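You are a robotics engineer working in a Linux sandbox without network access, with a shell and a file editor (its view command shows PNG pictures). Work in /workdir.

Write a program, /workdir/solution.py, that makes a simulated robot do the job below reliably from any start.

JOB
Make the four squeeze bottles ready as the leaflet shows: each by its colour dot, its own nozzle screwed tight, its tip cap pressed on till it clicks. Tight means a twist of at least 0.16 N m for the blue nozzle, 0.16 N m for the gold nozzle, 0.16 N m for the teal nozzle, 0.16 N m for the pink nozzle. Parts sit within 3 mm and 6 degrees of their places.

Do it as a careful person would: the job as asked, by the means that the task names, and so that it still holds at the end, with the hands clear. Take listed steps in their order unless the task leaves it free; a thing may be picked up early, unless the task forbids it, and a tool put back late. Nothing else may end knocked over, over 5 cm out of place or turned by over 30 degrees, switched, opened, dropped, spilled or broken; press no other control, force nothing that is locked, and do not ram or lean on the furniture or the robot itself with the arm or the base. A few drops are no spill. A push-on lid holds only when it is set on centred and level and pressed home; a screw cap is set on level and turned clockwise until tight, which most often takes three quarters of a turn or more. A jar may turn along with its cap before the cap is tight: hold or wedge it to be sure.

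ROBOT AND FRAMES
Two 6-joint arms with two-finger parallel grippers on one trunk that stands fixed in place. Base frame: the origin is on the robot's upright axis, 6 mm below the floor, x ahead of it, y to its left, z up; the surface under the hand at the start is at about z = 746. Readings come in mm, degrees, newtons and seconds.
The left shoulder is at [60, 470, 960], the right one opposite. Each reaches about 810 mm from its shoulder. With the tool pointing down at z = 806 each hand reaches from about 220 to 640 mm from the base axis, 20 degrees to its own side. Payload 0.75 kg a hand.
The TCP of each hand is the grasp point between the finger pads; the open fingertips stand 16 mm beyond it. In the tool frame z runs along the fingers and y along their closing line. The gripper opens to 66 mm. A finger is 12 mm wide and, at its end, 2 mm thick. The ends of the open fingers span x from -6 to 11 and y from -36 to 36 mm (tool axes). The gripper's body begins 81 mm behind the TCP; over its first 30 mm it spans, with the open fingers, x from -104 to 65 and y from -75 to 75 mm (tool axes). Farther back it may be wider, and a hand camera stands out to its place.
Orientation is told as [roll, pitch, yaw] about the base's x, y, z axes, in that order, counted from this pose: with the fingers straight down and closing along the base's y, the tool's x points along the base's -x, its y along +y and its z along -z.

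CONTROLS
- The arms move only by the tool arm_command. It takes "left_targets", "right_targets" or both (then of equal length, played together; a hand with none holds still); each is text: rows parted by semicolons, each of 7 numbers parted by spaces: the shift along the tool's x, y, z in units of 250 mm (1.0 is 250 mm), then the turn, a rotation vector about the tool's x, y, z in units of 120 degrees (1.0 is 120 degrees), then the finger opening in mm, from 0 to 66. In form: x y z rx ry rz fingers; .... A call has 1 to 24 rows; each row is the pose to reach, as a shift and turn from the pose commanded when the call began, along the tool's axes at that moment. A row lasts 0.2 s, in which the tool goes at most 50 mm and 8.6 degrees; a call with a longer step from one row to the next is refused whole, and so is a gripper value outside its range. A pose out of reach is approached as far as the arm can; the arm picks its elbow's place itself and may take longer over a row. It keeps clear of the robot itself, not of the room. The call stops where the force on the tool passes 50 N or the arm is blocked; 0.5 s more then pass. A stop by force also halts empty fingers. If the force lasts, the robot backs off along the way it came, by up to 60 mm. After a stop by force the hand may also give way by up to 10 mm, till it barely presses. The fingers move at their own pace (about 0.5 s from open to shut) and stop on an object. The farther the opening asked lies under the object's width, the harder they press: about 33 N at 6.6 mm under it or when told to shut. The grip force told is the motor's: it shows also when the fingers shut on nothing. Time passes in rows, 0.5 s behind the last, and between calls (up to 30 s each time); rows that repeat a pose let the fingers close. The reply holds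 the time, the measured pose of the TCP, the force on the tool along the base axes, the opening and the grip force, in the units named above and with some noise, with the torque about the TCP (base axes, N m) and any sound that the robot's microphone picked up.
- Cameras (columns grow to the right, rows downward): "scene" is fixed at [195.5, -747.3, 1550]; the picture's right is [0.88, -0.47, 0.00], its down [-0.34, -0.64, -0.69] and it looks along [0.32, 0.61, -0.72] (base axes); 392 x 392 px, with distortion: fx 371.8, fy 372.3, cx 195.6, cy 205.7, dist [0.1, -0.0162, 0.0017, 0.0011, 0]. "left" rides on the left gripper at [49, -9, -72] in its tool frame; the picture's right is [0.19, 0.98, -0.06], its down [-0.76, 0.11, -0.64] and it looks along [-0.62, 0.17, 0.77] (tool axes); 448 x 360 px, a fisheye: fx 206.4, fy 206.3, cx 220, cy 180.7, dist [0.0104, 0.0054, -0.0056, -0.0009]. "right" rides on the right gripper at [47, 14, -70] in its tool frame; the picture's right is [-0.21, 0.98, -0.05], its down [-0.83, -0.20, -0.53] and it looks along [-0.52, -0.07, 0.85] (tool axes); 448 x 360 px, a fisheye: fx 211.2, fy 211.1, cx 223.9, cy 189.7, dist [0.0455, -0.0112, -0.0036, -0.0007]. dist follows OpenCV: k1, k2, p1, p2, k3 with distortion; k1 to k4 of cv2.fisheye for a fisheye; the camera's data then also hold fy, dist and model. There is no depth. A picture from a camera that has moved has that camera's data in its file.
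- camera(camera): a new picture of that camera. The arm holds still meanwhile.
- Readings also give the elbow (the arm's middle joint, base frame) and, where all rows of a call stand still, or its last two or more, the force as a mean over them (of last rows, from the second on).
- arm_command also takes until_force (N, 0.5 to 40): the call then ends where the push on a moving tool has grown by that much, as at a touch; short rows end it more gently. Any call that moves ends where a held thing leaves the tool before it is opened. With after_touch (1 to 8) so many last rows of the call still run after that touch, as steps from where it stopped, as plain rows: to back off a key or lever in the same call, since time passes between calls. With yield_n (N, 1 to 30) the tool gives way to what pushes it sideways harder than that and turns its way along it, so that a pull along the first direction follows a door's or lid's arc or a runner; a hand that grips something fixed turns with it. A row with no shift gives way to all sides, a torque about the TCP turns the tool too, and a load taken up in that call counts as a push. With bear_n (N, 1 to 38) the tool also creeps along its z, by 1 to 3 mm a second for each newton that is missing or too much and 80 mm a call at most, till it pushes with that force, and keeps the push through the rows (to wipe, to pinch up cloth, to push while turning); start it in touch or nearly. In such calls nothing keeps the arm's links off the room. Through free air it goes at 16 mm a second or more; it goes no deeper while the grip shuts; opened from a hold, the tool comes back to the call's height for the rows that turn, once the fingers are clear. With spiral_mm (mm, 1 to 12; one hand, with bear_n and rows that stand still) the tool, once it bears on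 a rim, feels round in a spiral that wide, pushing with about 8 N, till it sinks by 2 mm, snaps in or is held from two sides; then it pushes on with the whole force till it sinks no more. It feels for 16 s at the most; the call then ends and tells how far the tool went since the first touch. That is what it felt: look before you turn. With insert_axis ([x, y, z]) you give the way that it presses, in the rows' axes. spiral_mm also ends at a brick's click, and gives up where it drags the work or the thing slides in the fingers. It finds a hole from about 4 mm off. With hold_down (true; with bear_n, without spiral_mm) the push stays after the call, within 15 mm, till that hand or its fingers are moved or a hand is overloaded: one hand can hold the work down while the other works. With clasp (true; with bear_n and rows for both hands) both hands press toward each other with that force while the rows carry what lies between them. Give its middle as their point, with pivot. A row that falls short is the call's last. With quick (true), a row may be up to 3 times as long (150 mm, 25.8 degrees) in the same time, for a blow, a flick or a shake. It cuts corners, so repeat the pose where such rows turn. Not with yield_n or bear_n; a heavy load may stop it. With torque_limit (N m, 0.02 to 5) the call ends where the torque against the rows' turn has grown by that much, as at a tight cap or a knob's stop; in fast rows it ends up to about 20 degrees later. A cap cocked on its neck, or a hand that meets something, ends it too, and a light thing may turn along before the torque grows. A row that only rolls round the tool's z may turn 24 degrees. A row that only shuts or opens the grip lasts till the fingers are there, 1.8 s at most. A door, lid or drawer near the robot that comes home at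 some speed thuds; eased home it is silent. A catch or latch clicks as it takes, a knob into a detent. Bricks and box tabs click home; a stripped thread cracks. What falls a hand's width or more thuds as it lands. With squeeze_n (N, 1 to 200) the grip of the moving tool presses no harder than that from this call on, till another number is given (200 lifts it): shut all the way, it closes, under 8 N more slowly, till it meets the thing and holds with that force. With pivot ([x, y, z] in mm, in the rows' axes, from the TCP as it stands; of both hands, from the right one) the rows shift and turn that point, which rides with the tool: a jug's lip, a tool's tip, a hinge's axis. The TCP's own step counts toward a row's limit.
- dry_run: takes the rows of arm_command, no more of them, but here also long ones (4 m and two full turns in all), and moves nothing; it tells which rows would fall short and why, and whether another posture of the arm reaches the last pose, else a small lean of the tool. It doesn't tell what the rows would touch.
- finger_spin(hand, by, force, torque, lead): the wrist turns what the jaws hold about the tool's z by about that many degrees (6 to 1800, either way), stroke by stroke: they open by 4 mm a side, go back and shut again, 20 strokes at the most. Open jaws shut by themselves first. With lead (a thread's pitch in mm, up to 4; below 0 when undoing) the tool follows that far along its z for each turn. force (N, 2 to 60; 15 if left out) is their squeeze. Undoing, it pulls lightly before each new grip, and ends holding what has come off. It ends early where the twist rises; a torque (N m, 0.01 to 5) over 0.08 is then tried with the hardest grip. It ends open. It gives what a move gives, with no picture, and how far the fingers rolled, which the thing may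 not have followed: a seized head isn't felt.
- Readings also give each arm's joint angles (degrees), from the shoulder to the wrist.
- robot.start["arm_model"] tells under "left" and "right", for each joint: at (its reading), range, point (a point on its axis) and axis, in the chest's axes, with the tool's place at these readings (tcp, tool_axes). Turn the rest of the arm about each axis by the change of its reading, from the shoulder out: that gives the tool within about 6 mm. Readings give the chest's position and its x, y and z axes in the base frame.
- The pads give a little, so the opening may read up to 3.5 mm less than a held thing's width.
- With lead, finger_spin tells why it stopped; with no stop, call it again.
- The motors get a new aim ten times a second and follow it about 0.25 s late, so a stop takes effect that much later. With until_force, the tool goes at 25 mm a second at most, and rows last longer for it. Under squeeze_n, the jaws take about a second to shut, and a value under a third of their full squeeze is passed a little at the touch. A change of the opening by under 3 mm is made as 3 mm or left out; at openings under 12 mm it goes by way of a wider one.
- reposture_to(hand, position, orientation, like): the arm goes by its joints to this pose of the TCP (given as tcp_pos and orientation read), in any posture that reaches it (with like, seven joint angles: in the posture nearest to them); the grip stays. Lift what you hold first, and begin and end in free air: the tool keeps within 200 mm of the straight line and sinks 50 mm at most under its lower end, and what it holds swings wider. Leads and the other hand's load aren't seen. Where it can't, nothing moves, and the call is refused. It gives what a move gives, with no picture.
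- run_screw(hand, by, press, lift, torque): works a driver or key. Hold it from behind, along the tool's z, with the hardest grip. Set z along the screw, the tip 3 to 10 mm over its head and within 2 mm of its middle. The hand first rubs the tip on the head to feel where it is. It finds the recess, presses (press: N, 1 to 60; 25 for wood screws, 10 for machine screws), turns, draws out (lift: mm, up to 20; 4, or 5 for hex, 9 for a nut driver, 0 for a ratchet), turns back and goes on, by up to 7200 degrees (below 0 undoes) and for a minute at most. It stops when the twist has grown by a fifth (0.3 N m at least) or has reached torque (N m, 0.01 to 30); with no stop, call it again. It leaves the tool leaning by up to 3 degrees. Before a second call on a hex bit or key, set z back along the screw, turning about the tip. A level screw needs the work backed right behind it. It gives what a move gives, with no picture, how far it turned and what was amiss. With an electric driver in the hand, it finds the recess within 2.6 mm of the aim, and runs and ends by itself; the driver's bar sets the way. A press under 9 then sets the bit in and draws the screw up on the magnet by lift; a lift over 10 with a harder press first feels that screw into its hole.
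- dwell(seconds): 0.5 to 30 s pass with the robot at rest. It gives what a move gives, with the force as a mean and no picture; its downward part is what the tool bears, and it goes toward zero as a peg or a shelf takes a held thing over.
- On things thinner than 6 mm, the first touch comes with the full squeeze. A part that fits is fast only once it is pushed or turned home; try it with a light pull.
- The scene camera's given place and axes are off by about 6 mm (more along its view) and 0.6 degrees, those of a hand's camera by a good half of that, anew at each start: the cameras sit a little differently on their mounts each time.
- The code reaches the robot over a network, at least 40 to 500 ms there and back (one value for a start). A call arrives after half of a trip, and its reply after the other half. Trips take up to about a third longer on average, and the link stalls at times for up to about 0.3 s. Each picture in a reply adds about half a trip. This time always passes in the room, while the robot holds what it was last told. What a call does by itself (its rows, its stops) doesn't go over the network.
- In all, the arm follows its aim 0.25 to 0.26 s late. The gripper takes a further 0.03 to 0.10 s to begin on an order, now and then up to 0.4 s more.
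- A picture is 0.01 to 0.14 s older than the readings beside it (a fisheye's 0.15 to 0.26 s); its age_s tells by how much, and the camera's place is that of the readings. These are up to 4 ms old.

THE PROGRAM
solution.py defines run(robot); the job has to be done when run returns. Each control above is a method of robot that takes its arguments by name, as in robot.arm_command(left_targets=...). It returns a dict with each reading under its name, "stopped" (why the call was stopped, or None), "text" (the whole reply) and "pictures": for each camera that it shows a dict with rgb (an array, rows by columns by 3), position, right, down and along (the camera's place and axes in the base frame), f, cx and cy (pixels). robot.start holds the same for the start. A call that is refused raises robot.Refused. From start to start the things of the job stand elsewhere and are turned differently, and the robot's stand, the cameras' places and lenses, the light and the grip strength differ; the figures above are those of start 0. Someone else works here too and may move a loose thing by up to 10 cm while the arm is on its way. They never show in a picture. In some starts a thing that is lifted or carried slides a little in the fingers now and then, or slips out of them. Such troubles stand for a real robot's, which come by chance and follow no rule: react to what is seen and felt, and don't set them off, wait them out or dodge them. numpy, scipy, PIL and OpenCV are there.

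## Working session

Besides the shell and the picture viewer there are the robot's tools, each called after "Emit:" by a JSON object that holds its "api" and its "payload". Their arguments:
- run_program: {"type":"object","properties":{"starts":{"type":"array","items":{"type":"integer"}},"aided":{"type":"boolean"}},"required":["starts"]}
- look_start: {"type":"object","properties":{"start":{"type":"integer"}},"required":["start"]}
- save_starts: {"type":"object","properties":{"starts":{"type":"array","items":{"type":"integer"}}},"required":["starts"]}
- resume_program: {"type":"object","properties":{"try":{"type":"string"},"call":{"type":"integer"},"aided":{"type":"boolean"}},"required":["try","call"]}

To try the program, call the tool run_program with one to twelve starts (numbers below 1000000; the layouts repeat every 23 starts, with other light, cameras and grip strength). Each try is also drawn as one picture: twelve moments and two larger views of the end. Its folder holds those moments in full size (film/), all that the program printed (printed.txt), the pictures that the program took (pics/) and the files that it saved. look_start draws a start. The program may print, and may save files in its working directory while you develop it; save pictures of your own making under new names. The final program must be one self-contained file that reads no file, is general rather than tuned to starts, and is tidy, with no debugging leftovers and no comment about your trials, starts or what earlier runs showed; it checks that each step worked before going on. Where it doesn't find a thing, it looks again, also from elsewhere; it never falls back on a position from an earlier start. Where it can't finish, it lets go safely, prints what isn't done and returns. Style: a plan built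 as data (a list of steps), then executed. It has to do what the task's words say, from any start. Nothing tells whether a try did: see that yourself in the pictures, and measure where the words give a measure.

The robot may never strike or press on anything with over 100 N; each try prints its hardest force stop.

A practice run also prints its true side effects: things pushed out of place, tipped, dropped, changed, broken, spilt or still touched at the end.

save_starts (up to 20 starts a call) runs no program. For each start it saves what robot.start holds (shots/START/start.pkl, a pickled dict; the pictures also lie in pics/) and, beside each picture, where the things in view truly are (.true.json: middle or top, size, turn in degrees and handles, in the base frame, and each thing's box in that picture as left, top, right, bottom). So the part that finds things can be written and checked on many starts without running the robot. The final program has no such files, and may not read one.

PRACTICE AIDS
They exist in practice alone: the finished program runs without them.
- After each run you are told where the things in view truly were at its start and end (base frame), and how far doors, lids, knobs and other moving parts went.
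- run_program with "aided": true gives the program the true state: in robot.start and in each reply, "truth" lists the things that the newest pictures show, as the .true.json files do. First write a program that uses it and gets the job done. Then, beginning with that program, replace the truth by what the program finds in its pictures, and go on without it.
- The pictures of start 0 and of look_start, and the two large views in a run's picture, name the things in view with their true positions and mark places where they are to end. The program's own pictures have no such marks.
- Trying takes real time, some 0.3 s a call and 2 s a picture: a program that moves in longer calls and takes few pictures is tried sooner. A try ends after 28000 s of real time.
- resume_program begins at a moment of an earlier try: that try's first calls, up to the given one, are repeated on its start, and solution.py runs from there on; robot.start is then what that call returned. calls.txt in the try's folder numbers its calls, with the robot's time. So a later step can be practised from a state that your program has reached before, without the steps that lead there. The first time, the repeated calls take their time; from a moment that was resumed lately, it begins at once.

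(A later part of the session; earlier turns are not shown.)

```bash
cd /workdir && cat src/p7_scene.py src/p8_looking.py
```

```text
# ------------------------------------------------------------------------------------------------
# What is known about the table and the things on it
# ------------------------------------------------------------------------------------------------

BOARD = 9.0
MAP_CORNER, MAP_CELL, MAP_SIZE = np.array([150, -750]), 3, (250, 500)
ROBOT_BLOCKS = [Block(frame([-20, 0, 770]), np.array([202, 592, 66])),
                Block(frame([60, 470, 900]), np.array([80, 80, 90]), 80),
                Block(frame([60, -470, 900]), np.array([80, 80, 90]), 80)]


def stereo_points(view, other):
    """The corners seen in two views from nearby places, in space."""
    greys = [cv2.cvtColor(each.raw, cv2.COLOR_RGB2GRAY) for each in (view, other)]
    greys = [cv2.addWeighted(grey, 1.5, cv2.GaussianBlur(grey, (0, 0), 8), -1.5, 128) for grey in greys]
    corners = cv2.goodFeaturesToTrack(greys[0], 600, 0.02, 4, mask=cv2.erode(view.free, np.ones((13, 13))))
    if corners is None:
        return np.zeros((0, 3))
    rays = view.rays(corners[:, 0])
    guess = other.project(place(view.pose) + 450 * rays).astype(np.float32).reshape(-1, 1, 2)
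    moved, tracked, _ = cv2.calcOpticalFlowPyrLK(*greys, corners, guess, winSize=(11, 11), maxLevel=2,
                                                 flags=cv2.OPTFLOW_USE_INITIAL_FLOW)
    second, base = other.rays(moved[:, 0]), place(other.pose) - place(view.pose)
    normal = np.cross(rays, second)
    depth = np.sum(np.cross(base, second) * normal, 1) / (norm(normal) ** 2 + 1e-12)
    return (place(view.pose) + depth[:, None] * rays)[(tracked[:, 0] > 0) & (np.abs(unit(normal) @ base) < 4) & (depth > 100)]


def find_leaflet(points, table):
    """A block for the printed sheet that leans back on its stand, from points in space; None if there is none."""
    points = points[(np.abs(points - [800, 0, table + 175]) < [350, 650, 135]).all(1)]
    best = (25, None)
    for rotation in about("z", np.arange(-60, 60.0))[:, None] @ about("y", np.arange(10, 45, 2)):
        for depths, each in zip(rotation[..., 0] @ points.T, rotation):
            counts, _ = np.histogram(depths, np.arange(-700, 1400, 5))
            counts = counts[1:] + counts[:-1]
            if counts.max() > best[0]:
                best = (counts.max(), each, 5 * counts.argmax() - 695)
    if best[1] is None:
        return None
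    _, rotation, depth = best
    local = points @ rotation
    local = local[np.abs(local[:, 0] - depth) < 8]
    local = local[(norm(local[:, None] - local) < 100).sum(1) > len(local) / 25]
    depth = np.median(local[:, 0])
    low = np.array([depth, local[:, 1].min() - 30, (table - depth * rotation[2, 0]) / rotation[2, 2]])
    high = np.array([depth + 120, local[:, 1].max() + 30, local[:, 2].max() + 30])
    return Block(frame(rotation @ (low + high) / 2, rotation), (high - low) / 2)


class FilledHolder:
    """The holder's top face and the solid that stands in it, as one shape."""

    def __init__(self, top, solid):
        self.top, self.solid = top, solid

    def outline(self, eye):
        *border, kinds = self.top.outline(eye)
        shown = np.all([piece.met_at(eye, border[0]) > 1 for piece in self.solid.pieces], 0)
        return [np.concatenate([own[shown], other]) for own, other in zip((*border, -1 - kinds), self.solid.outline(eye))]

    def edge_signal(self, view, lines, kinds):
        return np.where(kinds[:, None] < 0, self.top.edge_signal(view, lines, -1 - kinds),
                        self.solid.edge_signal(view, lines, np.maximum(kinds, 0)))


class Scene:
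    def __init__(self, arms):
        self.arms = arms
        self.holder = Calibration([arm.kinematics for arm in arms])
        self.parts, self.leaflet = {}, None
        self.dots = COLOURS                        # in their order along the holder
        self.relief = np.full(MAP_SIZE, 115.0)     # until the parts are found, a bottle may stand anywhere
        self.flat = np.zeros(MAP_SIZE)
        self.sides = np.array([-450.0, 450.0])     # far out to either side, where no part has been seen, furniture may stand

    @property
    def table(self):
        return self.holder.table

    @staticmethod
    def cells(points):
        index = np.clip(np.round((points[..., :2] - MAP_CORNER) / MAP_CELL), 0, np.subtract(MAP_SIZE, 1)).astype(int)
        return index[..., 0], index[..., 1]

    def ground(self, points):
        return self.table + self.relief[self.cells(points)]

    def holder_block(self):
        shape = self.holder.shape
        return Block(shifted(self.holder.pose, -shape.height / 2 * UP), shape.half + [2, 2, shape.height / 2])

    def stack(self, colour):
        """The seated parts of a colour, from the bottle up."""
        return [self.parts[kind, colour] for kind in KINDS if self.parts[kind, colour].seated]

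    def seat(self, part):
        """The part's pose in its place."""
        pocket = self.holder.shape.pockets[self.dots.index(part.colour)]
        return self.holder.pose @ frame(pocket + (part.SEAT * part.scale - part.sunk) * UP)

    def blocks(self, without=()):
        held = [arm.load for arm in self.arms]
        blocks = [piece.block(part.pose) for part in self.parts.values() for piece in part.shape.pieces
                  if part.pose is not None and part not in without and part not in held]
        if self.holder.pose is not None and self.holder not in without:
            blocks.append(self.holder_block())
        blocks += [Block(frame([880, side + 400 * np.sign(side), 1000]), np.array([400, 400, 600])) for side in self.sides]
        return blocks + ROBOT_BLOCKS + ([self.leaflet] if self.leaflet else [])

    def clearance(self, arm, q, opening, without=(), floor_error=0.0, laden=False):
        """How far the hand stays from everything, up to 40 mm, for each row of joints."""
        centres, radii = arm.balls(q, opening)
        if laden and arm.load:
            balls = arm.load.balls()
            centres = np.concatenate([centres, carry(arm.kinematics.true_pose(q) @ arm.grip, balls[:, :3])], 1)
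            radii = np.r_[radii, balls[:, 3]]
        above = centres[..., 2] - radii - self.ground(centres) - floor_error
        room = np.minimum((above + 8 * ((above > 0) & (radii == 0))).min(1), 40)     # fingers may graze the table
        hands = [Block(other.pose @ frame([-22, 0, -110]), np.array([92, 78, 130])) for other in self.arms if other is not arm]
        middle = centres.mean(1)
        spread = (norm(centres - middle[:, None]) + radii).max(1)
        for block in self.blocks(without) + hands:
            near = block.distance(middle) - spread < room
            low = (centres[near, :, 2] - radii < block.cloud()[:, 2].max() + 40).any(0)
            room[near] = np.minimum(room[near], (block.distance(centres[near][:, low]) - radii[low]).min(1, initial=40))
        return room

    def map_ground(self, views):
        """Tells the wooden boards from the grey table, and notes how far each spot is from a step."""
        spots = grid(*[corner + MAP_CELL * np.arange(size) for corner, size in zip(MAP_CORNER, MAP_SIZE)], [self.table + BOARD])
        spots = spots.reshape(*MAP_SIZE, 3)
        votes, weights = np.zeros(MAP_SIZE), np.zeros(MAP_SIZE)
        for view in views:
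            weight = view.sees(spots, view.without(block.cloud(5) for block in self.blocks())) * (300 / norm(spots - place(view.pose))) ** 4
            votes += weight * np.sign(sample(view.tints["gold"], view.project(spots)) - 0.1)
            weights += weight
        wood = cv2.morphologyEx((votes > 0).astype(np.uint8), cv2.MORPH_OPEN, np.ones((7, 7)))
        wood = cv2.morphologyEx(wood, cv2.MORPH_CLOSE, np.ones((11, 11)))
        boards = np.zeros(MAP_SIZE, np.uint8)
        for contour in cv2.findContours(wood, cv2.RETR_EXTERNAL, cv2.CHAIN_APPROX_SIMPLE)[0]:
            if cv2.contourArea(contour) * MAP_CELL ** 2 > 100 ** 2:
                fill(boards, cv2.boxPoints(cv2.minAreaRect(contour)))
        self.relief = BOARD * boards
        even = (cv2.morphologyEx(boards, cv2.MORPH_GRADIENT, np.ones((3, 3))) == 0) & (cv2.dilate(weights, np.ones((15, 15))) > 0.1)
        self.flat = MAP_CELL * cv2.distanceTransform(even.astype(np.uint8), cv2.DIST_L2, 5)

    def read_dots(self, views):
        dots = carry(self.holder.pose, self.holder.shape.dots)
        votes = {colour: sum(view.sees(dots) * sample(view.tints[colour], view.project(dots)) for view in views) for colour in COLOURS}
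        self.dots = max(itertools.permutations(COLOURS), key=lambda order: sum(votes[colour][k] for k, colour in enumerate(order)))

    def solid(self, parts, pose):
        """Parts that are on their seats as one shape in the pose's frame, among what stands around them."""
        back = inverse(pose)
        own, around = [], [Piece(carry(back, self.holder_block().cloud()), "wood")]
        for colour in COLOURS:
            stack = self.stack(colour)
            for part in stack:
                shown = part.shape.pieces if part is stack[-1] else part.shape.pieces[:-1]
                (own if part in parts else around).extend(Piece(carry(back @ part.pose, piece.corners), piece.colour) for piece in shown)
        return Solid(own, around)

    def past_loads(self, view):
        """The pixels that neither the fingers nor what they hold cover."""
        return view.without(carry(arm.load.pose, 1.1 * arm.load.shape.corners) for arm in self.arms if arm.load)

    def fit_holder(self, views, play, guess):
        seated = [part for part in self.parts.values() if part.seated]
        shape = FilledHolder(self.holder.shape, self.solid(seated, self.holder.pose)) if seated else self.holder.shape
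        return fit_shape(shape, guess, views, [play, play, 0.5, 0.1, 0.1, 0.4 * play], (8, 5, 3, 2, 1.5), [self.past_loads(view) for view in views])

    def track_holder(self, views, play, guess=None):
        """Follows the holder and what stands in it from where it was, or from a guess; gives the fit."""
        holder = self.holder
        fit = self.fit_holder(views, play, holder.pose if guess is None else guess)
        if fit.sure:
            holder.pose = frame([*place(fit.pose)[:2], holder.pose[2, 3]], about("z", heading(fit.pose[:3, 0])))
        for part in self.parts.values():
            if part.seated:
                part.pose = self.seat(part)
        return fit

    def fit_stack(self, colour, view, play, lift=0):
        """Fits the seated parts of a colour, in the frame of the top one, to one view."""
        stack = self.stack(colour)
        pose = stack[-1].pose
        return fit_shape(self.solid(stack, pose), shifted(pose, lift), [view], view.across(place(pose), play, 0.05), (6, 4, 2, 1.5), [self.past_loads(view)])

    def sight_stack(self, colour, view):
        """Follows the holder in a close view; gives how far off its seat that view shows the top of the colour's stack."""
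        holder, stack = self.track_holder([view], 1.5), self.stack(colour)
        fit = self.fit_stack(colour, view, 1) if stack else None
        if stack and fit.quality > 0.4 and (fit.sure or not holder.refuted):
            return place(fit.pose) - place(stack[-1].pose)
        if holder.refuted or stack and (fit.refuted or not holder.sure):
            raise Setback(f"the {colour} pocket is not where it was")
        return np.zeros(3)

    def holder_leads(self, views):
        """The holder's last pose, and those suggested by patches that lie as far apart as the dots of their colours."""
        dots, guesses = self.holder.shape.dots, [self.holder.pose]
        for view in views:
            spots = [[view.on_level(middle, self.holder.pose[2, 3]) for _, middle in patches(view, colour)] for colour in self.dots]
            for i, j in itertools.combinations(range(4), 2):
                for a, b in itertools.product(spots[i], spots[j]):
                    guess = frame(a, about("z", heading(b - a))) @ frame(-dots[i])
                    changes = gap(guess, np.array(guesses))
                    if abs(norm(b - a) - norm(dots[j] - dots[i])) < 4 and norm(changes[0]) < 170 and norm(changes).min() > 3:
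                        guesses.append(guess)
        return guesses

    def open_to(self, view, spot, without):
        """The pixels in which nothing known stands in front of the spot."""
        eye = place(view.pose)
        clouds = [carry(part.pose, piece.corners) for part in self.parts.values() for piece in part.shape.pieces
                  if part not in without and part.pose is not None and norm(place(part.pose) - eye) < norm(spot - eye)]
        if self.holder_block().distance(np.linspace(eye, spot, 20)).argmin() < 19:
            clouds.append(self.holder_block().cloud(5))
        return view.without(clouds)

    def strayed(self, views):
        """The loose parts that the views show to have left their places."""
        for part in self.parts.values():
            if part.pose is not None and not part.seated:
                spot = place(part.pose)
                near = [view for view in views if norm(place(view.pose) - spot) < 200 + 8 * part.radius]
                if near and fit_shape(part.shape, part.pose, near, [3, 3, 2, 4, 4, 10], (6, 4, 2, 1.5),
                                      [self.open_to(view, spot, [part]) for view in near]).refuted:
                    yield part

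    def may_lie(self, part, pose):
        """Whether the part can rest there: on the table, on a board or on the holder."""
        on_holder = self.holder_block().distance(carry(pose, part.shape.corners)).min() < 6
        return -5 < part.floor(pose) - self.table < (self.holder.shape.height if on_holder else BOARD) + 6

    def fit_loose(self, part, views, guesses):
        """The best fit from any of the guesses to the nearest views that show the place; None if there is no likely one."""
        spot = place(guesses[0])
        nearest = sorted((view for view in views if view.sees(spot[None])[0]), key=lambda view: norm(place(view.pose) - spot))
        masks = {view: self.open_to(view, spot, [part]) for view in nearest[:8]}
        used = [view for view in masks if view.sees(spot[None], masks[view])[0]][:4]
        fits = [fit_shape(part.shape, guess, used, [8, 8, 5, 12, 12, 20], (8, 5, 3, 2, 1.5), [masks[view] for view in used])
                for guess in guesses if len(used) > 1]
        return max((fit for fit in fits if fit.quality > 0.2 and self.may_lie(part, fit.pose)), key=lambda fit: fit.hits, default=None)

    def search(self, part, views, allowed=lambda spot: True):
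        """Notes where the views show a loose part, or that they do not; tells whether they do."""
        holder, block = self.holder, self.holder_block()
        alike = [carry(other.pose, 1.1 * other.shape.corners) for other in self.parts.values()
                 if other.colour == part.colour and other is not part and other.pose is not None]
        alike += [self.leaflet.cloud(7)[:49]] if self.leaflet else []
        on_table = leads(part, views, [view.without(alike + [block.cloud(5)]) for view in views], self.table + BOARD / 2,
                         lambda spot: 170 < spot[0] < 880 and abs(spot[1]) < 750 and allowed(spot))
        on_holder = leads(part, views, [view.without(alike) for view in views], holder.pose[2, 3],
                          lambda spot: block.distance(spot) < part.top and allowed(spot))
        fits = filter(None, (self.fit_loose(part, views, distinct(likely, 4)) for likely in on_table[:8] + on_holder[:3]))
        fits = sorted(fits, key=lambda fit: -fit.quality)[:2]
        fits = [self.fit_loose(part, views, part.variants(fit.pose)) for fit in fits if fit.quality > fits[0].quality - 0.2]
        fits = [fit for fit in fits if fit and fit.quality > 0.42]
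        part.pose = part.at_rest(max(fits, key=lambda fit: fit.quality).pose) if fits else None
        if fits and part.pose[0, 3] > 350:
            self.sides = np.array([min(self.sides[0], part.pose[1, 3] - 130), max(self.sides[1], part.pose[1, 3] + 130)])
        return bool(fits)


# ------------------------------------------------------------------------------------------------
# Getting about and looking
# ------------------------------------------------------------------------------------------------

class Scout:
    """Takes the hands safely to where they are wanted, and keeps the scene up to date through their cameras."""

    def __init__(self, robot):
        self.arms = [Arm(robot, side) for side in HANDS]
        self.scene = Scene(self.arms)

    def route(self, arm, goal):
        """Joint waypoints to the goal, raised at either end as far as it takes to stay clear."""
        start, best = arm.joints, (-np.inf, None)
        raised = np.array([[0, -lift, 0, 0, 0, 0] for lift in (0, 6, 12, 20, 32, 48)])
        ways = [[start + raised[a], goal + raised[b], goal] for a, b in sorted(itertools.product(range(len(raised)), repeat=2), key=sum)]
        ways += [[start + lift, np.r_[(start[0] + goal[0]) / 2, arm.home[1:]], goal + lift, goal] for lift in raised]
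        for way in ways:
            path = np.vstack([np.linspace(a, b, int(joint_travel(a, b) / 1.5) + 2) for a, b in zip([start] + way, way)])
            room = self.scene.clearance(arm, path, arm.opening, laden=True)
            needed = np.minimum(np.minimum(room[0] + joint_travel(path, start), room[-1] + joint_travel(path, goal)) - 2, 25)
            margin = min((room - needed).min(), joint_room(path).min() - min(joint_room(path[[0, -1]]).min(), 0) + 3)
            if margin >= 0:
                return way
            best = max(best, (min(room.min(), margin + 25), way), key=lambda option: option[0])
        if best[0] < 0:
            raise Setback(f"there is no clear way for the {arm.side} arm")
        return best[1]

    def go(self, arm, goal):
        """Takes one arm to the joints, after parking the other."""
        for other in self.arms:
            if other is not arm and joint_travel(other.joints, other.home) > 5:
                other.swing(self.route(other, other.home))
        arm.swing(self.route(arm, goal))

    def viewpoints(self, arm, points, distance, without):
        """Joints from which the camera has all the points in sight, with the camera's offset from them for each."""
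        spot, sample_view = points.mean(0), View(arm.picture, arm.kinematics, arm.joints, arm.opening)
        azimuth, tilt, roll, away = grid(range(0, 360, 30), (8, 22, 36, 50, 62), range(0, 360, 45), distance * np.array([1, 1.35, 1.9])).T
        poses = arm.facing(spot, away, tool_axes(azimuth, tilt, roll))
        q = arm.kinematics.joints_for(poses)
        good = (joint_room(q) > 4) & sample_view.sees(carry(sample_view.tool @ inverse(poses), points)).all(1)
        q, offsets = q[good], place(poses[good] @ arm.kinematics.true_mount()) - spot
        sight = spot + np.linspace(0.1, 1, 14)[:, None, None] * offsets
        good = np.min([block.distance(sight) for block in self.scene.blocks(without)], (0, 1)) > 6
        good &= self.scene.clearance(arm, q, arm.opening, laden=True) > 20
        return q[good], offsets[good]

    def overview(self, arm, offset=0):
        """Pictures from high up of all of the table that the arm gets over."""
        views = []
        for x, y in [(300, 560), (480, 560), (660, 560), (660, 380), (480, 380), (280, 380), (280, 190), (480, 190),
                     (660, 190), (620, 0), (520, -130), (450, 0), (290, 0)]:
            spot = np.array([x + offset, (y + offset) * arm.outward, self.scene.table])
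            rotations = tool_axes(heading(spot - arm.kinematics.shoulder), np.arange(-6, 66, 3))
            q = arm.kinematics.joints_for(np.concatenate([arm.facing(spot, away, rotations) for away in (290, 360, 430)]))
            q = q[joint_room(q) > 8]
            q = q[self.scene.clearance(arm, q, arm.opening) > 30]
            if len(q):
                self.go(arm, q[0])
                views.append(arm.look())
        return views

    def look_ahead(self, arm):
        """Pairs of pictures of the far side of the table."""
        views = []
        for y in (300, 240, 180, 120):
            self.go(arm, arm.kinematics.joints_for(frame([450, y * arm.outward, 1000], tool_axes(-35 * arm.outward, 56))))
            views.append(arm.look())
        return views

    def sight_holder(self, views):
        holder = self.scene.holder
        for view in views:
            view.locate()
            fit = search_holder(view, holder.shape, holder.table + holder.shape.height)
            if fit:
                holder.add(view, fit)

    def calibrate(self, arm, count=8):
        """Looks at the holder in postures that differ as much as can be."""
        holder, views = self.scene.holder, []
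        q, offsets = self.viewpoints(arm, carry(holder.pose, holder.shape.half * grid(np.linspace(-1, 1, 7), [-1, 1], [0])), 220, [holder])
        novelty = np.full(len(q), 200.0)
        chosen = []
        while len(chosen) < min(count, len(q)):
            chosen.append(q[np.argmax(novelty / norm(offsets))])
            novelty = np.minimum(novelty, norm((q - chosen[-1]) * [2, 1, 1, 1, 1, 0.5]))
        while chosen:
            self.go(arm, chosen.pop(joint_travel(np.array(chosen), arm.joints).argmin()))
            views.append(arm.look())
            self.sight_holder(views[-1:])
        return views

    def place_leaflet(self, series):
        points = []
        for views in series:
            for view in views:
                view.locate()
            points += [stereo_points(*pair) for pair in zip(views, views[1:])]
        self.scene.leaflet = find_leaflet(np.vstack(points), self.scene.table)

    def survey(self):
        """Calibrates both arms and finds the holder, the leaflet, the boards and the parts."""
        scene, ahead, views = self.scene, [], []
        for arm in self.arms:
            ahead.append(self.look_ahead(arm))
            self.place_leaflet(ahead)
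            views += self.overview(arm)
        self.sight_holder(views)
        if scene.holder.pose is None:
            raise Setback("the holder is not to be seen")
        for arm in self.arms[::-1]:
            views += self.calibrate(arm)
        self.place_leaflet(ahead)
        for view in views:
            view.locate()
        scene.read_dots(views)
        scene.parts = {(kind, colour): kind(colour, scene.holder.shape.scale) for kind in KINDS for colour in COLOURS}
        for part in 2 * list(scene.parts.values()):
            scene.search(part, views)
        for arm in self.arms:
            missing = [part for part in scene.parts.values() if part.pose is None]
            views += self.overview(arm, 70) if missing else []
            for part in missing:
                scene.search(part, views)
        scene.map_ground(views)

    def close_views(self, arm, points, distance, without, count=3, slant=0):
        """Pictures of the points from well apart directions, if possible that far off the vertical."""
        q, offsets = self.viewpoints(arm, points, distance, without)
        merit = 3 * np.minimum(np.degrees(np.arccos(unit(offsets)[:, 2])) - slant, 0) - 45 * norm(offsets) / distance
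        views, apart = [], np.full(len(q), 55.0)
        while len(views) < min(count, len(q)):
            chosen = np.argmax(merit + apart - joint_travel(q, arm.joints) / 5)
            self.go(arm, q[chosen])
            views.append(arm.look())
            apart = np.minimum(apart, np.degrees(norm(unit(offsets) - unit(offsets[chosen]))))
        return views

    def free_arms(self, spot):
        """The arms that hold nothing, the nearest to the spot first."""
        return sorted((arm for arm in self.arms if not arm.load), key=lambda arm: norm(arm.kinematics.shoulder - spot))

    def look_around(self, spot, without):
        """Ever more views: from round the spot, then of the whole table."""
        arms = self.free_arms(spot)
        views = self.close_views(arms[0], spot + grid([-45, 45], [-45, 45], [0]), 260, without, 4)
        yield views
        for arm in arms:
            views = views + self.overview(arm)
            yield views

    def find_holder(self):
        scene = self.scene
        for views in self.look_around(place(scene.holder.pose), [scene.holder, *(part for part in scene.parts.values() if part.seated)]):
            views = sorted(views, key=lambda view: norm(place(view.pose) - place(scene.holder.pose)))[:6]
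            if views and any(scene.track_holder(views, 8, guess).sure for guess in scene.holder_leads(views)):
                return
        raise Setback("the holder is not to be seen")

    def find(self, part, spot):
        """Looks for a loose part whose place is not known."""
        part.pose = None
        if not any(self.scene.search(part, views) for views in self.look_around(spot, [self.scene.holder, *self.scene.stack(part.colour)])):
            raise Setback(f"the {part} is not to be seen")

    def inspect(self, part):
        """Has a close look at the part and its neighbours, and follows those that have been moved."""
        for _ in range(3):
            spot = place(part.pose)
            views = self.close_views(self.free_arms(spot)[0], carry(part.pose, part.shape.corners[::5]), 90 + 1.1 * (part.top - part.foot), [part])
            if not self.scene.search(part, views, lambda other: norm(other - spot) < 180):
                self.find(part, spot)
            elif norm(place(part.pose) - spot) < 20:
                break
        for other in self.scene.strayed(views):
            self.find(other, place(other.pose))

    def review(self, arm, part):
        """Looks whether the part is on its seat."""
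        scene = self.scene
        for again in (False, True):
            if again:
                part.seated = False
                self.find_holder()
            part.pose, part.seated = scene.seat(part), True
            points = place(part.pose) + grid([-20, 20], [-20, 20], [scene.holder.pose[2, 3] + 30 - part.pose[2, 3], part.top])
            views = self.close_views(arm, points, 150, [scene.holder, *scene.stack(part.colour)], 2, 30)
            if not views:
                raise Setback(f"there is no way to see the {part}'s place")
            if scene.track_holder(views, 3).sure:
                break
        fit = fit_shape(scene.solid([part], part.pose), part.pose, views, [1, 1, 2, 0.1, 0.1, 1], (6, 4, 2, 1.5))
        if fit.quality < 0.3 or norm(gap(fit.pose, part.pose)[:2]) > 4:
            part.pose, part.seated = None, False
        return part.seated
```

```bash
cd /workdir && cat dev.sh build.sh exp/dev.py exp/hook.py exp/cfg.py exp/tr.sh exp/ed.py
```

```text
#!/bin/bash
# dev.sh [maxfail] [maxtime] [run call [maxacts]]: build with tracing
cd /workdir; echo "MAXFAIL,MAXTIME,FROM,MAXACTS=${1:-8},${2:-2400},$( [ -n "$3" ] && echo "('$3',$4)" || echo None),${5:-999}" > exp/cfg.py; ./build.sh exp/dev.py exp/hook.py exp/cfg.py
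#!/bin/bash
# build.sh [extra files appended after the program]
cd /workdir; cat src/p*.py "$@" > solution.py; python3 -m py_compile solution.py
import pickle as _pk, time as _time, traceback as _tb, sys as _sys
np.set_printoptions(precision=2,suppress=True,linewidth=200)
class Logged:
    def __init__(s,r): s._r=r; s.start=r.start; s.Refused=r.Refused; s.state=dict(r.start); s.log=[('start',r.start)]; s.n=0; s.truth={t['name']:t for t in r.start.get('truth',[])}; s.moves=[]
    def __getattr__(s,k):
        if k.startswith('__'): raise AttributeError(k)
        f=getattr(s._r,k)
        def g(**kw):
            try: r=f(**kw)
            except s.Refused as e: print('[%d] REFUSED'%s.n,k,str(e)[:150]); raise
            s.n+=1; s.state.update(r); s.truth.update({t['name']:t for t in r.get('truth',[])})
            if k=='camera': s.log.append((_sys._getframe(2).f_code.co_name,dict(s.state,n=s.n)))
            else: s.moves.append((s.n,k,kw,dict({a:b for a,b in r.items() if a not in('truth','pictures')},tr={t['name']:(*t['centre'],t['tilt'],t['yaw']) for t in r.get('truth',[])})))
            return r
        return g
    def save(s): _pk.dump(s.log,open('log.pkl','wb')); _pk.dump(s.moves,open('moves.pkl','wb'))
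def tname(p): return str(p).replace('bottle','squeeze bottle')
def gauge(robot,sc): return place(sc.holder.pose)-robot.truth['squeeze bottle holder']['centre']-[0,0,20*sc.holder.shape.scale]
def terr(robot,sc,p,pose=None):
    pose=p.pose if pose is None else pose
    if pose is None: return 'NONE'
    t=robot.truth.get(tname(p))
    if t is None: return '?'
    return '%s l%.0f/%d'%(np.round(carry(pose,[[0,0,(p.foot+p.top)/2]])[0]-gauge(robot,sc)-t['centre']).astype(int),lean(pose),t['tilt'])
def dump_state(S):
    sc=S.scene; K=[a.kinematics for a in S.arms]
    return _pk.loads(_pk.dumps(dict(arms=[dict({k:v for k,v in vars(a).items() if k not in('robot','kinematics','load','reply')},errors=a.kinematics.errors,mount=a.kinematics.camera_mount,load=a.load and str(a.load)) for a in S.arms],
      holder=(sc.holder.pose,sc.holder.shape.scale,[(K.index(x[0]),)+x[1:] for x in sc.holder.sightings]),leaflet=sc.leaflet and (sc.leaflet.pose,sc.leaflet.half),relief=sc.relief.astype(np.uint8),flat=np.minimum(sc.flat,255).astype(np.uint8),
      parts={str(p):{k:v for k,v in vars(p).items() if k not in('shape','grasps','body','turning_grasps')} for p in sc.parts.values()},extra={k:v for k,v in vars(sc).items() if k in('dots',)})))
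def load_state(S,d):
    sc=S.scene; K=[a.kinematics for a in S.arms]; sc.holder.pose=d['holder'][0]; sc.holder.shape=HolderShape(d['holder'][1]); sc.holder.sightings=[(K[x[0]],)+x[1:] for x in d['holder'][2]]
    sc.leaflet=d['leaflet'] and Block(*d['leaflet']); sc.relief=d['relief']*1.; sc.flat=d['flat']*1.; sc.dots=('blue','gold','teal','pink'); vars(sc).update(d['extra'])
    sc.parts={(k,c):k(c,d['holder'][1]) for k in (Bottle,Nozzle,Cap) for c in COLOURS}; N={str(p):p for p in sc.parts.values()}
    for n,p in N.items(): vars(p).update(d['parts'][n])
    for a,x in zip(S.arms,d['arms']):
        x=dict(x); a.kinematics.errors=x.pop('errors'); a.kinematics.camera_mount=x.pop('mount'); a.load=N.get(x.pop('load')); vars(a).update(x); a.aim=a.joints if a.aim is None else a.aim
def resumed(robot,cls,run,n):
    first=_pk.load(open(f'/workdir/runs/{run}/log.pkl','rb'))[0][1]; now=dict(first); now.update({k:v for k,v in robot.start.items() if k!='pictures'}); robot.start=now; robot.state=dict(now); robot.log=[('start',now)]; robot.n=n
    S=cls(robot); d=_pk.load(open(f'/workdir/runs/{run}/state{n}.pkl','rb')); load_state(S,d); robot.truth=dict(d['truth'],**robot.truth); _pk.dump(d,open(f'state{n}.pkl','wb')); return S
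def checkpoint(robot,S,folder='.'): _pk.dump(dict(dump_state(S),truth=robot.truth),open(f'{folder}/state{robot.n}.pkl','wb'))
_R=[None,None]; _T0=_time.time()
def _say(*a): print('[%d %ds]'%(_R[0].n,_time.time()-_T0),*a,flush=True)
def _short(x):
    if isinstance(x,Arm): return x.side[0].upper()
    if isinstance(x,Part): return str(x)
    if isinstance(x,Grasp): return 'pitch%d/w%d'%(round(wrap(np.degrees(np.arctan2(x.grip[0,2],x.grip[2,2]))-180)),x.width)
    if isinstance(x,np.ndarray) and x.shape==(4,4): return '%s t%d'%(place(x).round().astype(int),180-lean(x))
    if isinstance(x,(bool,np.bool_,float,int)): return '%.3g'%x
    if isinstance(x,tuple): return '('+' '.join(map(_short,x))+')'
    return ''
def _trace(cls,name,before=True,after=None):
    f=getattr(cls,name)
    def g(s,*a,**k):
        if before: _say(name,*map(_short,a))
        r=f(s,*a,**k)
        if after: _say('  ',name,'->',_short(r),after(s,*a))
        return r
    setattr(cls,name,g)
_fit=fit_shape
def fit_shape(shape,pose,views,*a,**k):
    f=_fit(shape,pose,views,*a,**k); who=_sys._getframe(1).f_code.co_name
    if who=='fit_holder' and _sys._getframe(3).f_code.co_name=='<genexpr>' and not f.sure: who=''
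    if who=='<genexpr>': who=_sys._getframe(2).f_code.co_name; who=who if who in('release','came_along') else ''
    if who in('release','came_along','check_grip','reach_over','fit_stack','review','fit_holder'): _say('     fit',who,'q%.2f/%d'%(f.quality,f.tried),gap(f.pose,pose).round(1)); _R[0].fits.append((_R[0].n,who,[(_px(shape,pose,v),_px(shape,f.pose,v),v.n) for v in views]))
    return f
def _px(shape,pose,v): return v.project(carry(pose,shape.outline(carry(inverse(pose),[place(v.pose)])[0])[0])).astype(np.float32)
_look=Arm.look
def _look2(s): v=_look(s); v.n=_R[0].n; _R[0].log[-1]=(_sys._getframe(1).f_code.co_name,_R[0].log[-1][1]); return v
Arm.look=_look2
def _te(s,p): return terr(_R[0],s.scene,p) if 'squeeze bottle holder' in _R[0].truth else (p.pose is not None and _short(p.pose))
for _n in('mount','tighten','pick_up','put_down','set_in_place','find','find_holder','recover'): _trace(Worker,_n)
_trace(Worker,'inspect',False,lambda s,p:_te(s,p)); _trace(Worker,'review',False,lambda s,a,p:(_te(s,p),p.fast,int(p.turned),p.seated and gap(p.pose,s.scene.seat(p))[:3].round(1)))
_trace(Worker,'check_grip',False,lambda s,a:(_te(s,a.load),place(a.grip).round(1)))
_trace(Worker,'close_on',False,lambda s,a,p,g,t,q:'w%.1f %s'%(a.opening-g.width,gap(a.pose,t).round(1)))
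_trace(Worker,'survey',False,lambda s:(s.scene.dots,[_te(s,p) for p in s.scene.parts.values()]))
_trace(Arm,'lower',False,lambda s,t,c:gap(s.pose,t).round(1)); _trace(Arm,'press',False,lambda s,*a:s.sounds)
_take=Arm.take_reply
def _take2(s,r):
    if r.get('heard'): _say('     HEARD',r['heard'],r[s.side+'_contact_force'])
    _take(s,r)
Arm.take_reply=_take2
_tw=Stroke.twist; _TW=[]
def _tw2(s,n): t=_tw(s,n); _TW.append('%d:%d%s'%(s.angle,100*t,'!'*(n>1))); return t
Stroke.twist=_tw2
def _twl(s,*a):
    t=_R[0].truth; o=' '.join(_TW)+' turned %d'%s.nozzle.turned; _TW.clear(); c=s.nozzle.colour
    if 'squeeze bottle holder' in t: o+=' true %d holder %s %.1f'%(t[c+' nozzle']['yaw']-t[c+' squeeze bottle']['yaw'],np.round(t['squeeze bottle holder']['centre'][:2],1),t['squeeze bottle holder']['yaw'])
    return o
_trace(Stroke,'turn',False,_twl); _trace(Stroke,'rehearse',False,lambda s:(_short(s.arm),_short(s.grasp),s.span,' '.join('%d'%(100*t) for a,t in s.idle)))
_attempt=attempt
def attempt(robot,action,*a):
    if _R[1].scene.parts: checkpoint(robot,_R[1])
    n=robot.n; ok=_attempt(robot,action,*a); robot.fails+=not ok
    robot.acts+=robot.n>n
    if robot.fails>=MAXFAIL or robot.acts>=MAXACTS or _time.time()-_T0>MAXTIME: raise SystemError('enough')
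    return ok
_run,_Worker=run,Worker
def run(robot):
    robot=Logged(robot); robot.fits=[]; robot.fails=robot.acts=0; _R[0]=robot; _init=Worker.__init__
    if FROM: W=resumed(robot,Worker,*FROM); Worker.survey=lambda s:None
    else: W=Worker(robot)
    _R[1]=W; Worker.__init__=lambda s,r:vars(s).update(vars(W))
    import io,contextlib; out=io.StringIO()
    try:
        with contextlib.redirect_stdout(out): _run(robot)
    except SystemError: pass
    except Exception as e: out.write(''.join('['+l+'\n' for l in _tb.format_exc().split('\n'))+'CRASH %r\n'%e)
    finally:
        open('trace.txt','w').write(out.getvalue()); robot.save(); _pk.dump(robot.fits,open('fits.pkl','wb'))
        print('\n'.join(l[:110] for l in out.getvalue().split('\n') if l and l[0]!='[')[-700:]); _say('cpu %d'%_time.process_time())
MAXFAIL,MAXTIME,FROM,MAXACTS=2,2000,('038_start16',354),1
#!/bin/bash
# tr.sh run [first] [last]: compact trace
awk -v a=${2:-0} -v b=${3:-99999} '{ if ($0 ~ /^\[/) n=substr($1,2)+0; if (n>=a && n<=b) print }' /workdir/runs/$1/trace.txt | sed -E 's/^\[([0-9]+) [0-9]+s\]/\1/; s/ +/ /g; s/\[ /[/g; s/\. / /g; s/\.\]/]/g; s/ \]/]/g; s/-0([] ])/0\1/g; s/array//; s/ 0 0 0\]/]/' 
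def sub(f,a,b,c=1):
    import glob
    f=glob.glob('/workdir/src/'+f+'*')[0] if '/' not in f else f
    s=open(f).read(); assert a in s,(f,a); open(f,'w').write(s.replace(a,b,c))
def cut(f,a,b,new):
    import glob
    f=glob.glob('/workdir/src/'+f+'*')[0] if '/' not in f else f
    s=open(f).read(); i=s.index(a); j=s.index(b,i+1) if b else len(s); open(f,'w').write(s[:i]+new+s[j:])
```

```bash
cd /workdir && cat src/p1_geometry.py && grep -n "FINGER" src/p3_views.py && sed -n 1,30p src/p3_views.py && grep -n "class Fit" -A28 src/p3_views.py
```

```text
"""Readies four squeeze bottles: each into its pocket, nozzle screwed tight, tip cap clicked on.

The hands first calibrate themselves on the holder and survey the table. The job is then a list of
steps; every step looks for its part, carries it (with regrasps or a change of hands where reach or
the part's attitude call for it), fits it and checks the result. Units are mm, degrees and newtons.
"""
import itertools
from dataclasses import dataclass, field
from functools import cached_property

import cv2
import numpy as np
from scipy.linalg import block_diag
from scipy.spatial import ConvexHull
from scipy.spatial.transform import Rotation

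HANDS = ("left", "right")
COLOURS = ("pink", "teal", "gold", "blue")
UP = np.array([0.0, 0.0, 1.0])


class Setback(Exception):
    """A step did not work out; it may be tried again."""


# ------------------------------------------------------------------------------------------------
# Geometry. Poses are 4 x 4 matrices; all helpers also take stacks of them.
# ------------------------------------------------------------------------------------------------

def norm(v):
    return np.linalg.norm(v, axis=-1)


def unit(v):
    return v / (norm(v)[..., None] + 1e-12)


def turn(vector):
    vector = np.asarray(vector, float)
    matrices = Rotation.from_rotvec(vector.reshape(-1, 3), degrees=True).as_matrix()
    return matrices.reshape(vector.shape[:-1] + (3, 3))


def turn_vector(matrix):
    return Rotation.from_matrix(matrix.reshape(-1, 3, 3)).as_rotvec(degrees=True).reshape(matrix.shape[:-1])


def about(axis, angle):
    """The rotation about the axis "x", "y" or "z"."""
    k = "xyz".index(axis)
    i, j = (k + 1) % 3, (k + 2) % 3
    angle = np.radians(angle)
    matrix = np.zeros(np.shape(angle) + (3, 3))
    matrix[..., k, k] = 1
    matrix[..., i, i] = matrix[..., j, j] = np.cos(angle)
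    matrix[..., j, i] = np.sin(angle)
    matrix[..., i, j] = -np.sin(angle)
    return matrix


def frame(position=(0, 0, 0), rotation=np.eye(3)):
    position = np.asarray(position, float)
    pose = np.zeros(np.broadcast_shapes(position.shape[:-1], rotation.shape[:-2]) + (4, 4))
    pose[..., :3, :3], pose[..., :3, 3], pose[..., 3, 3] = rotation, position, 1
    return pose


def place(pose):
    return pose[..., :3, 3]


def axes(pose):
    return pose[..., :3, :3]


def inverse(pose):
    back = axes(pose).swapaxes(-1, -2)
    return frame(-(back @ place(pose)[..., None])[..., 0], back)


def carry(pose, points):
    """Rows of points from the pose's frame into the frame that the pose is given in."""
    return np.asarray(points, float) @ axes(pose).swapaxes(-1, -2) + place(pose)[..., None, :]


def shifted(pose, shift):
    return frame(place(pose) + shift, axes(pose))


def nudged(pose, change):
    """The pose shifted by change[:3] and turned by change[3:] about its own origin."""
    return frame(place(pose) + change[..., :3], turn(change[..., 3:]) @ axes(pose))


def gap(pose, other):
    """The nudge that takes other to pose."""
    return np.concatenate([place(pose) - place(other), turn_vector(axes(pose) @ axes(other).swapaxes(-1, -2))], -1)


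def heading(v):
    return np.degrees(np.arctan2(v[..., 1], v[..., 0]))


def lean(pose):
    """The angle between the pose's z axis and straight up."""
    return np.degrees(np.arccos(np.clip(pose[..., 2, 2], -1, 1)))


def wrap(angle, period=360):
    return (angle + period / 2) % period - period / 2


def tool_axes(azimuth, tilt, roll=0):
    """The tool pointing down, rolled about itself, then with its fingers swung towards the azimuth."""
    return about("z", azimuth) @ about("y", np.negative(tilt)) @ about("z", roll) @ about("y", 180)


def grid(*values):
    """All combinations of the values, one to a row."""
    return np.stack(np.meshgrid(*values, indexing="ij"), -1).reshape(-1, len(values)).astype(float)


6:FINGER = np.array([[16, -3, 6.5, 0, 1.5], [-30, -22, 16, 3.5, 23], [-42, -29, 26, 4.5, 27], [-76, -27, 22, 6, 28]])
7:FINGER_LEVELS = (16, 11, 5, -2, -10, -20, -30, -42, -53, -64, -76)
12:    sections = np.stack([np.interp(levels, FINGER[::-1, 0], column) for column in FINGER[::-1].T], -1)
54:            rings = self.project(carry(self.tool, finger_rings(self.opening, side, FINGER_LEVELS)))
# ------------------------------------------------------------------------------------------------
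# Pictures
# ------------------------------------------------------------------------------------------------

# Cross sections of a finger: tool z, its span in x, and its span in y outward from the pad's tip.
FINGER = np.array([[16, -3, 6.5, 0, 1.5], [-30, -22, 16, 3.5, 23], [-42, -29, 26, 4.5, 27], [-76, -27, 22, 6, 28]])
FINGER_LEVELS = (16, 11, 5, -2, -10, -20, -30, -42, -53, -64, -76)


def finger_rings(opening, side, levels):
    """Points round a finger at each of the levels along the tool's z."""
    sections = np.stack([np.interp(levels, FINGER[::-1, 0], column) for column in FINGER[::-1].T], -1)
    return np.array([grid(np.linspace(x0, x1, 4), side * (opening / 2 + np.array([y0, y1])), [z]) for z, x0, x1, y0, y1 in sections])


def camera_pose(picture):
    rotation = np.array([picture["right"], picture["down"], picture["along"]], float).T
    return frame(picture["position"], turn(turn_vector(rotation)))


def sample(image, pixels, smooth=cv2.INTER_LINEAR):
    pixels = np.asarray(pixels, np.float32)
    if not pixels.size:
        return np.zeros(pixels.shape[:-1] + image.shape[2:], image.dtype)
    flat = pixels.ndim == 2
    values = cv2.remap(image, pixels[None] if flat else pixels, None, smooth)
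    return values[0] if flat else values


def fill(mask, pixels, value=1):
121:class Fit:
122-    """A shape's pose as fitted to edges."""
123-    pose: np.ndarray
124-    information: np.ndarray
125-    hits: float      # edge points that lie where the shape puts them
126-    tried: int       # edge points that were in sight
127-
128-    @property
129-    def quality(self):
130-        return self.hits / (self.tried + 4)
131-
132-    @property
133-    def sure(self):
134-        return self.hits > 25 and self.quality > 0.45
135-
136-    @property
137-    def refuted(self):
138-        """Whether the place was well in sight, and the shape is not there."""
139-        return self.tried > 20 and self.quality < 0.27
140-
141-
142-def find_edges(shape, pose, view, reach, free, offset):
143-    """Searches across the shape's outline; gives its points, the edges found, their normals and weights."""
144-    points, outward, along, kinds = shape.outline(carry(inverse(pose), [place(view.pose)])[0])
145-    pixels, outer, onward = view.project(carry(pose, np.stack([points, points + 0.1 * outward, points + 0.1 * along]))) + offset
146-    normals = unit((onward - pixels)[:, ::-1] * [1, -1])
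147-    normals *= np.sign(np.sum(normals * (outer - pixels), 1))[:, None]
148-    steps = np.arange(-reach - 2.5, reach + 2.6, 0.5)
149-    lines = pixels[:, None] + steps[:, None] * normals[:, None]
```

```bash
cd /workdir && cat exp/lib.py exp/cv.py exp/ps.py && python3 exp/ps.py 038 | head -50
```

```text
import glob,pickle,sys,time,os
for _f in sorted(glob.glob('/workdir/src/p*.py')): exec(compile(open(_f).read(),_f,'exec'))
np.set_printoptions(precision=2,suppress=True,linewidth=200)
def load(run,name='log.pkl'): return pickle.load(open(f'/workdir/runs/{run}/{name}','rb'))
def show(name,ims,cols):
    ims=[np.ascontiguousarray(i).astype(np.uint8) for i in ims]
    while len(ims)%cols: ims.append(ims[0]*0)
    cv2.imwrite(f'/workdir/v/{name}.png',np.vstack([np.hstack(ims[i:i+cols]) for i in range(0,len(ims),cols)])[:,:,::-1])
def truths(L):
    T={}
    for tag,r in L:
        for t in r.get('truth') or []: T.setdefault(t['name'],t)
    return T
def rpose(r,h): return frame(r[h+'_tcp_pos'],Rotation.from_euler('xyz',r[h+'_orientation'],degrees=True).as_matrix()@about('y',180))
def kins(r): return {h:Kinematics([60,470 if h=='left' else -470,959.9],inverse(rpose(r,h))@camera_pose(r['pictures'][h])) for h in HANDS}
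def mkview(K,r,h): return View(r['pictures'][h],K[h],K[h].read_joints(rpose(r,h)),r[h+'_grip_width'])
def calib(L,verbose=False):
    K=kins(L[0][1]); C=Calibration(list(K.values()))
    for tag,r in L:
        if tag in('view','survey'):
            h=list(r['pictures'])[0]; v=mkview(K,r,h); f=search_holder(v,C.shape,C.table+C.shape.height)
            if verbose: print(tag[0]+h[0],'-' if f is None else '%.2f/%d'%(f.quality,f.hits),end=' ')
            if f: C.add(v,f)
    return K,C

class End(BaseException): pass
class Replay:
    class Refused(Exception): pass
    def __init__(s,run,stop=1e9):
        L=load(run); s.start=L[0][1]; s.R={r['n']:('camera',r) for t,r in L[1:]}; s.R.update({n:(k,r) for n,k,kw,r in load(run,'moves.pkl')}); s.n=0; s.stop=stop; s.truth=truths(L)
    def __getattr__(s,k):
        if k.startswith('__'): raise AttributeError(k)
        def g(**kw):
            s.n+=1
            if s.n>s.stop or s.n not in s.R or s.R[s.n][0]!=k: raise End(s.n,k)
            return s.R[s.n][1]
        return g
exec(open('/workdir/exp/dev.py').read())
def scout(run,n,at=None):
    """Worker with the state of checkpoint n and the readings of call at."""
    R=Replay(run); S=Worker(R); load_state(S,load(run,f'state{n}.pkl')); set_at(S,R,at or n); return S,R
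def set_at(S,R,at):
    st=dict(R.start)
    for k in sorted(R.R):
        if k<=at: st.update(R.R[k][1])
    for a in S.arms: a.reply=st
def rows_of(R,n,run):
    kw=[m[2] for m in load(run,'moves.pkl') if m[0]==n][0]; h='left' if 'left_targets' in kw else 'right'
    r=np.array([x.split() for x in kw[h+'_targets'].split(';')],float); return frame(250*r[:,:3],turn(120*r[:,3:6]))
exec(open('lib.py').read())
rng=np.random.default_rng(int(sys.argv[1])); tot=0; t0=time.time()
for run,n in [x.split(':') for x in sys.argv[2:]]:
  S,R=scout(run,int(n)); sc=S.scene; first=load(run,'state%d.pkl'%min(int(os.path.basename(f)[5:-4]) for f in glob.glob(f'/workdir/runs/{run}/state*.pkl')))['parts']
  for lv,K in enumerate(KINDS):
    for k in range(14):
        for o in sc.parts.values(): o.seated=o.fast=KINDS.index(type(o))<=lv; o.pose=sc.seat(o) if o.seated else first[str(o)]['pose']
        p=sc.parts[K,COLOURS[k%4]]; p.seated=p.fast=False; p.turned=0; f=first[str(p)]['pose']
        while 1:
            c=place(sc.seat(p) if k%2 or f is None else f)+about('z',rng.uniform(0,360))[:,0]*rng.uniform(50,130 if k%2 else 100); c[2]=sc.ground(c); l=90 if k%2 else rng.choice(p.RESTS[:1 if lv==0 else 3]); P=p.resting(c,about('z',rng.uniform(0,360))@about('y',l))
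            if min(b.distance(carry(P,p.shape.corners)).min() for b in sc.blocks([p]))>3: break
        p.pose=P; I=Itinerary(sc,p); cost=(I.rate(P)+I.in_hand).min(); tot+=1
        if cost==np.inf or I.lenience: print(run[9:],p,'drop' if k%2 else 'move',c[:2].round(),l,int(heading(P[:3,2])),cost.round(),I.rate(P).min().round(),'gap',int(min(b.distance(carry(P,p.shape.corners)).min() for b in sc.blocks([p]))),flush=True)
print(tot,time.time()-t0)
import pickle,glob,re,sys,numpy as np
for d in sorted(sum([glob.glob(f'/workdir/runs/{p}*') for p in sys.argv[1:]],[])):
    M={n:(k,kw,r) for n,k,kw,r in pickle.load(open(d+'/moves.pkl','rb'))}; name=''; lo=0
    for l in open(d+'/trace.txt'):
        m=re.match(r'\[(\d+) \d+s\] +(\w+) (.*)',l)
        if not m: continue
        if m[2]=='mount': name=m[3]
        if m[2] in('set_in_place',): h='left' if m[3][0]=='L' else 'right'; t=m[3].split()[-1]
        if m[2]=='lower': lo=int(m[1]); hl=m[3].split()[1]
        if m[2]=='press' and 'cap' in name: print(d[-7:],lo,t,hl,' '.join('%d:%.1f%s'%(M[n][2][h+'_contact_force'][2],M[n][2][h+'_tcp_pos'][2]-M[lo][2][h+'_tcp_pos'][2],'*'*bool(M[n][2].get('heard') or n-1>lo and M[n][0]=='dwell' and M[n-1][2].get('heard'))) for n in range(lo+1,int(m[1])) if M[n][0]!='reposture_to'))
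start15 883 t69 1.34 3:0.0 8:-2.2*
start15 950 t49 4.75 5:-0.1 10:-1.1*
start15 992 t49 1.95 7:-0.8*
start15 1029 t49 3.77 2:0.0 11:-3.3*
_start2 1040 t49 1.46 -2:0.0 9:-0.3 12:-0.4 16:-1.4*
_start2 1111 t59 2.27 3:0.0 10:-0.3 13:-0.3 13:-1.1*
_start2 1154 t59 2.98 3:0.0 9:-0.2 13:-1.5*
_start2 1193 t49 1.49 5:0.0 11:-0.2 15:-0.3 18:-0.5 21:-1.5*
_start3 968 t49 1.26 -2:0.0 11:-0.7 13:-0.9 17:-1.0 19:-1.1 24:-2.2*
_start3 1009 t69 1.92 4:-0.2 10:-0.8 11:-0.8 16:-1.1 19:-2.1*
_start3 1052 t49 0.891 3:0.0 11:-0.5 14:-0.8 17:-1.0 20:-1.1 22:-1.9*
_start3 1096 t80 2.37 -3:0.9 6:-3.1 15:-3.6 18:-3.7 22:-3.9 23:-4.0 27:-5.1*
_start6 1161 t49 1.44 3:-0.1 9:-0.5 11:-1.3*
_start6 1199 t50 0.938 2:0.1 8:-0.2 13:-0.5 16:-1.3*
_start6 1238 t49 1.67 5:-0.2 9:-0.4 13:-0.8 16:-1.0 19:-1.9*
```

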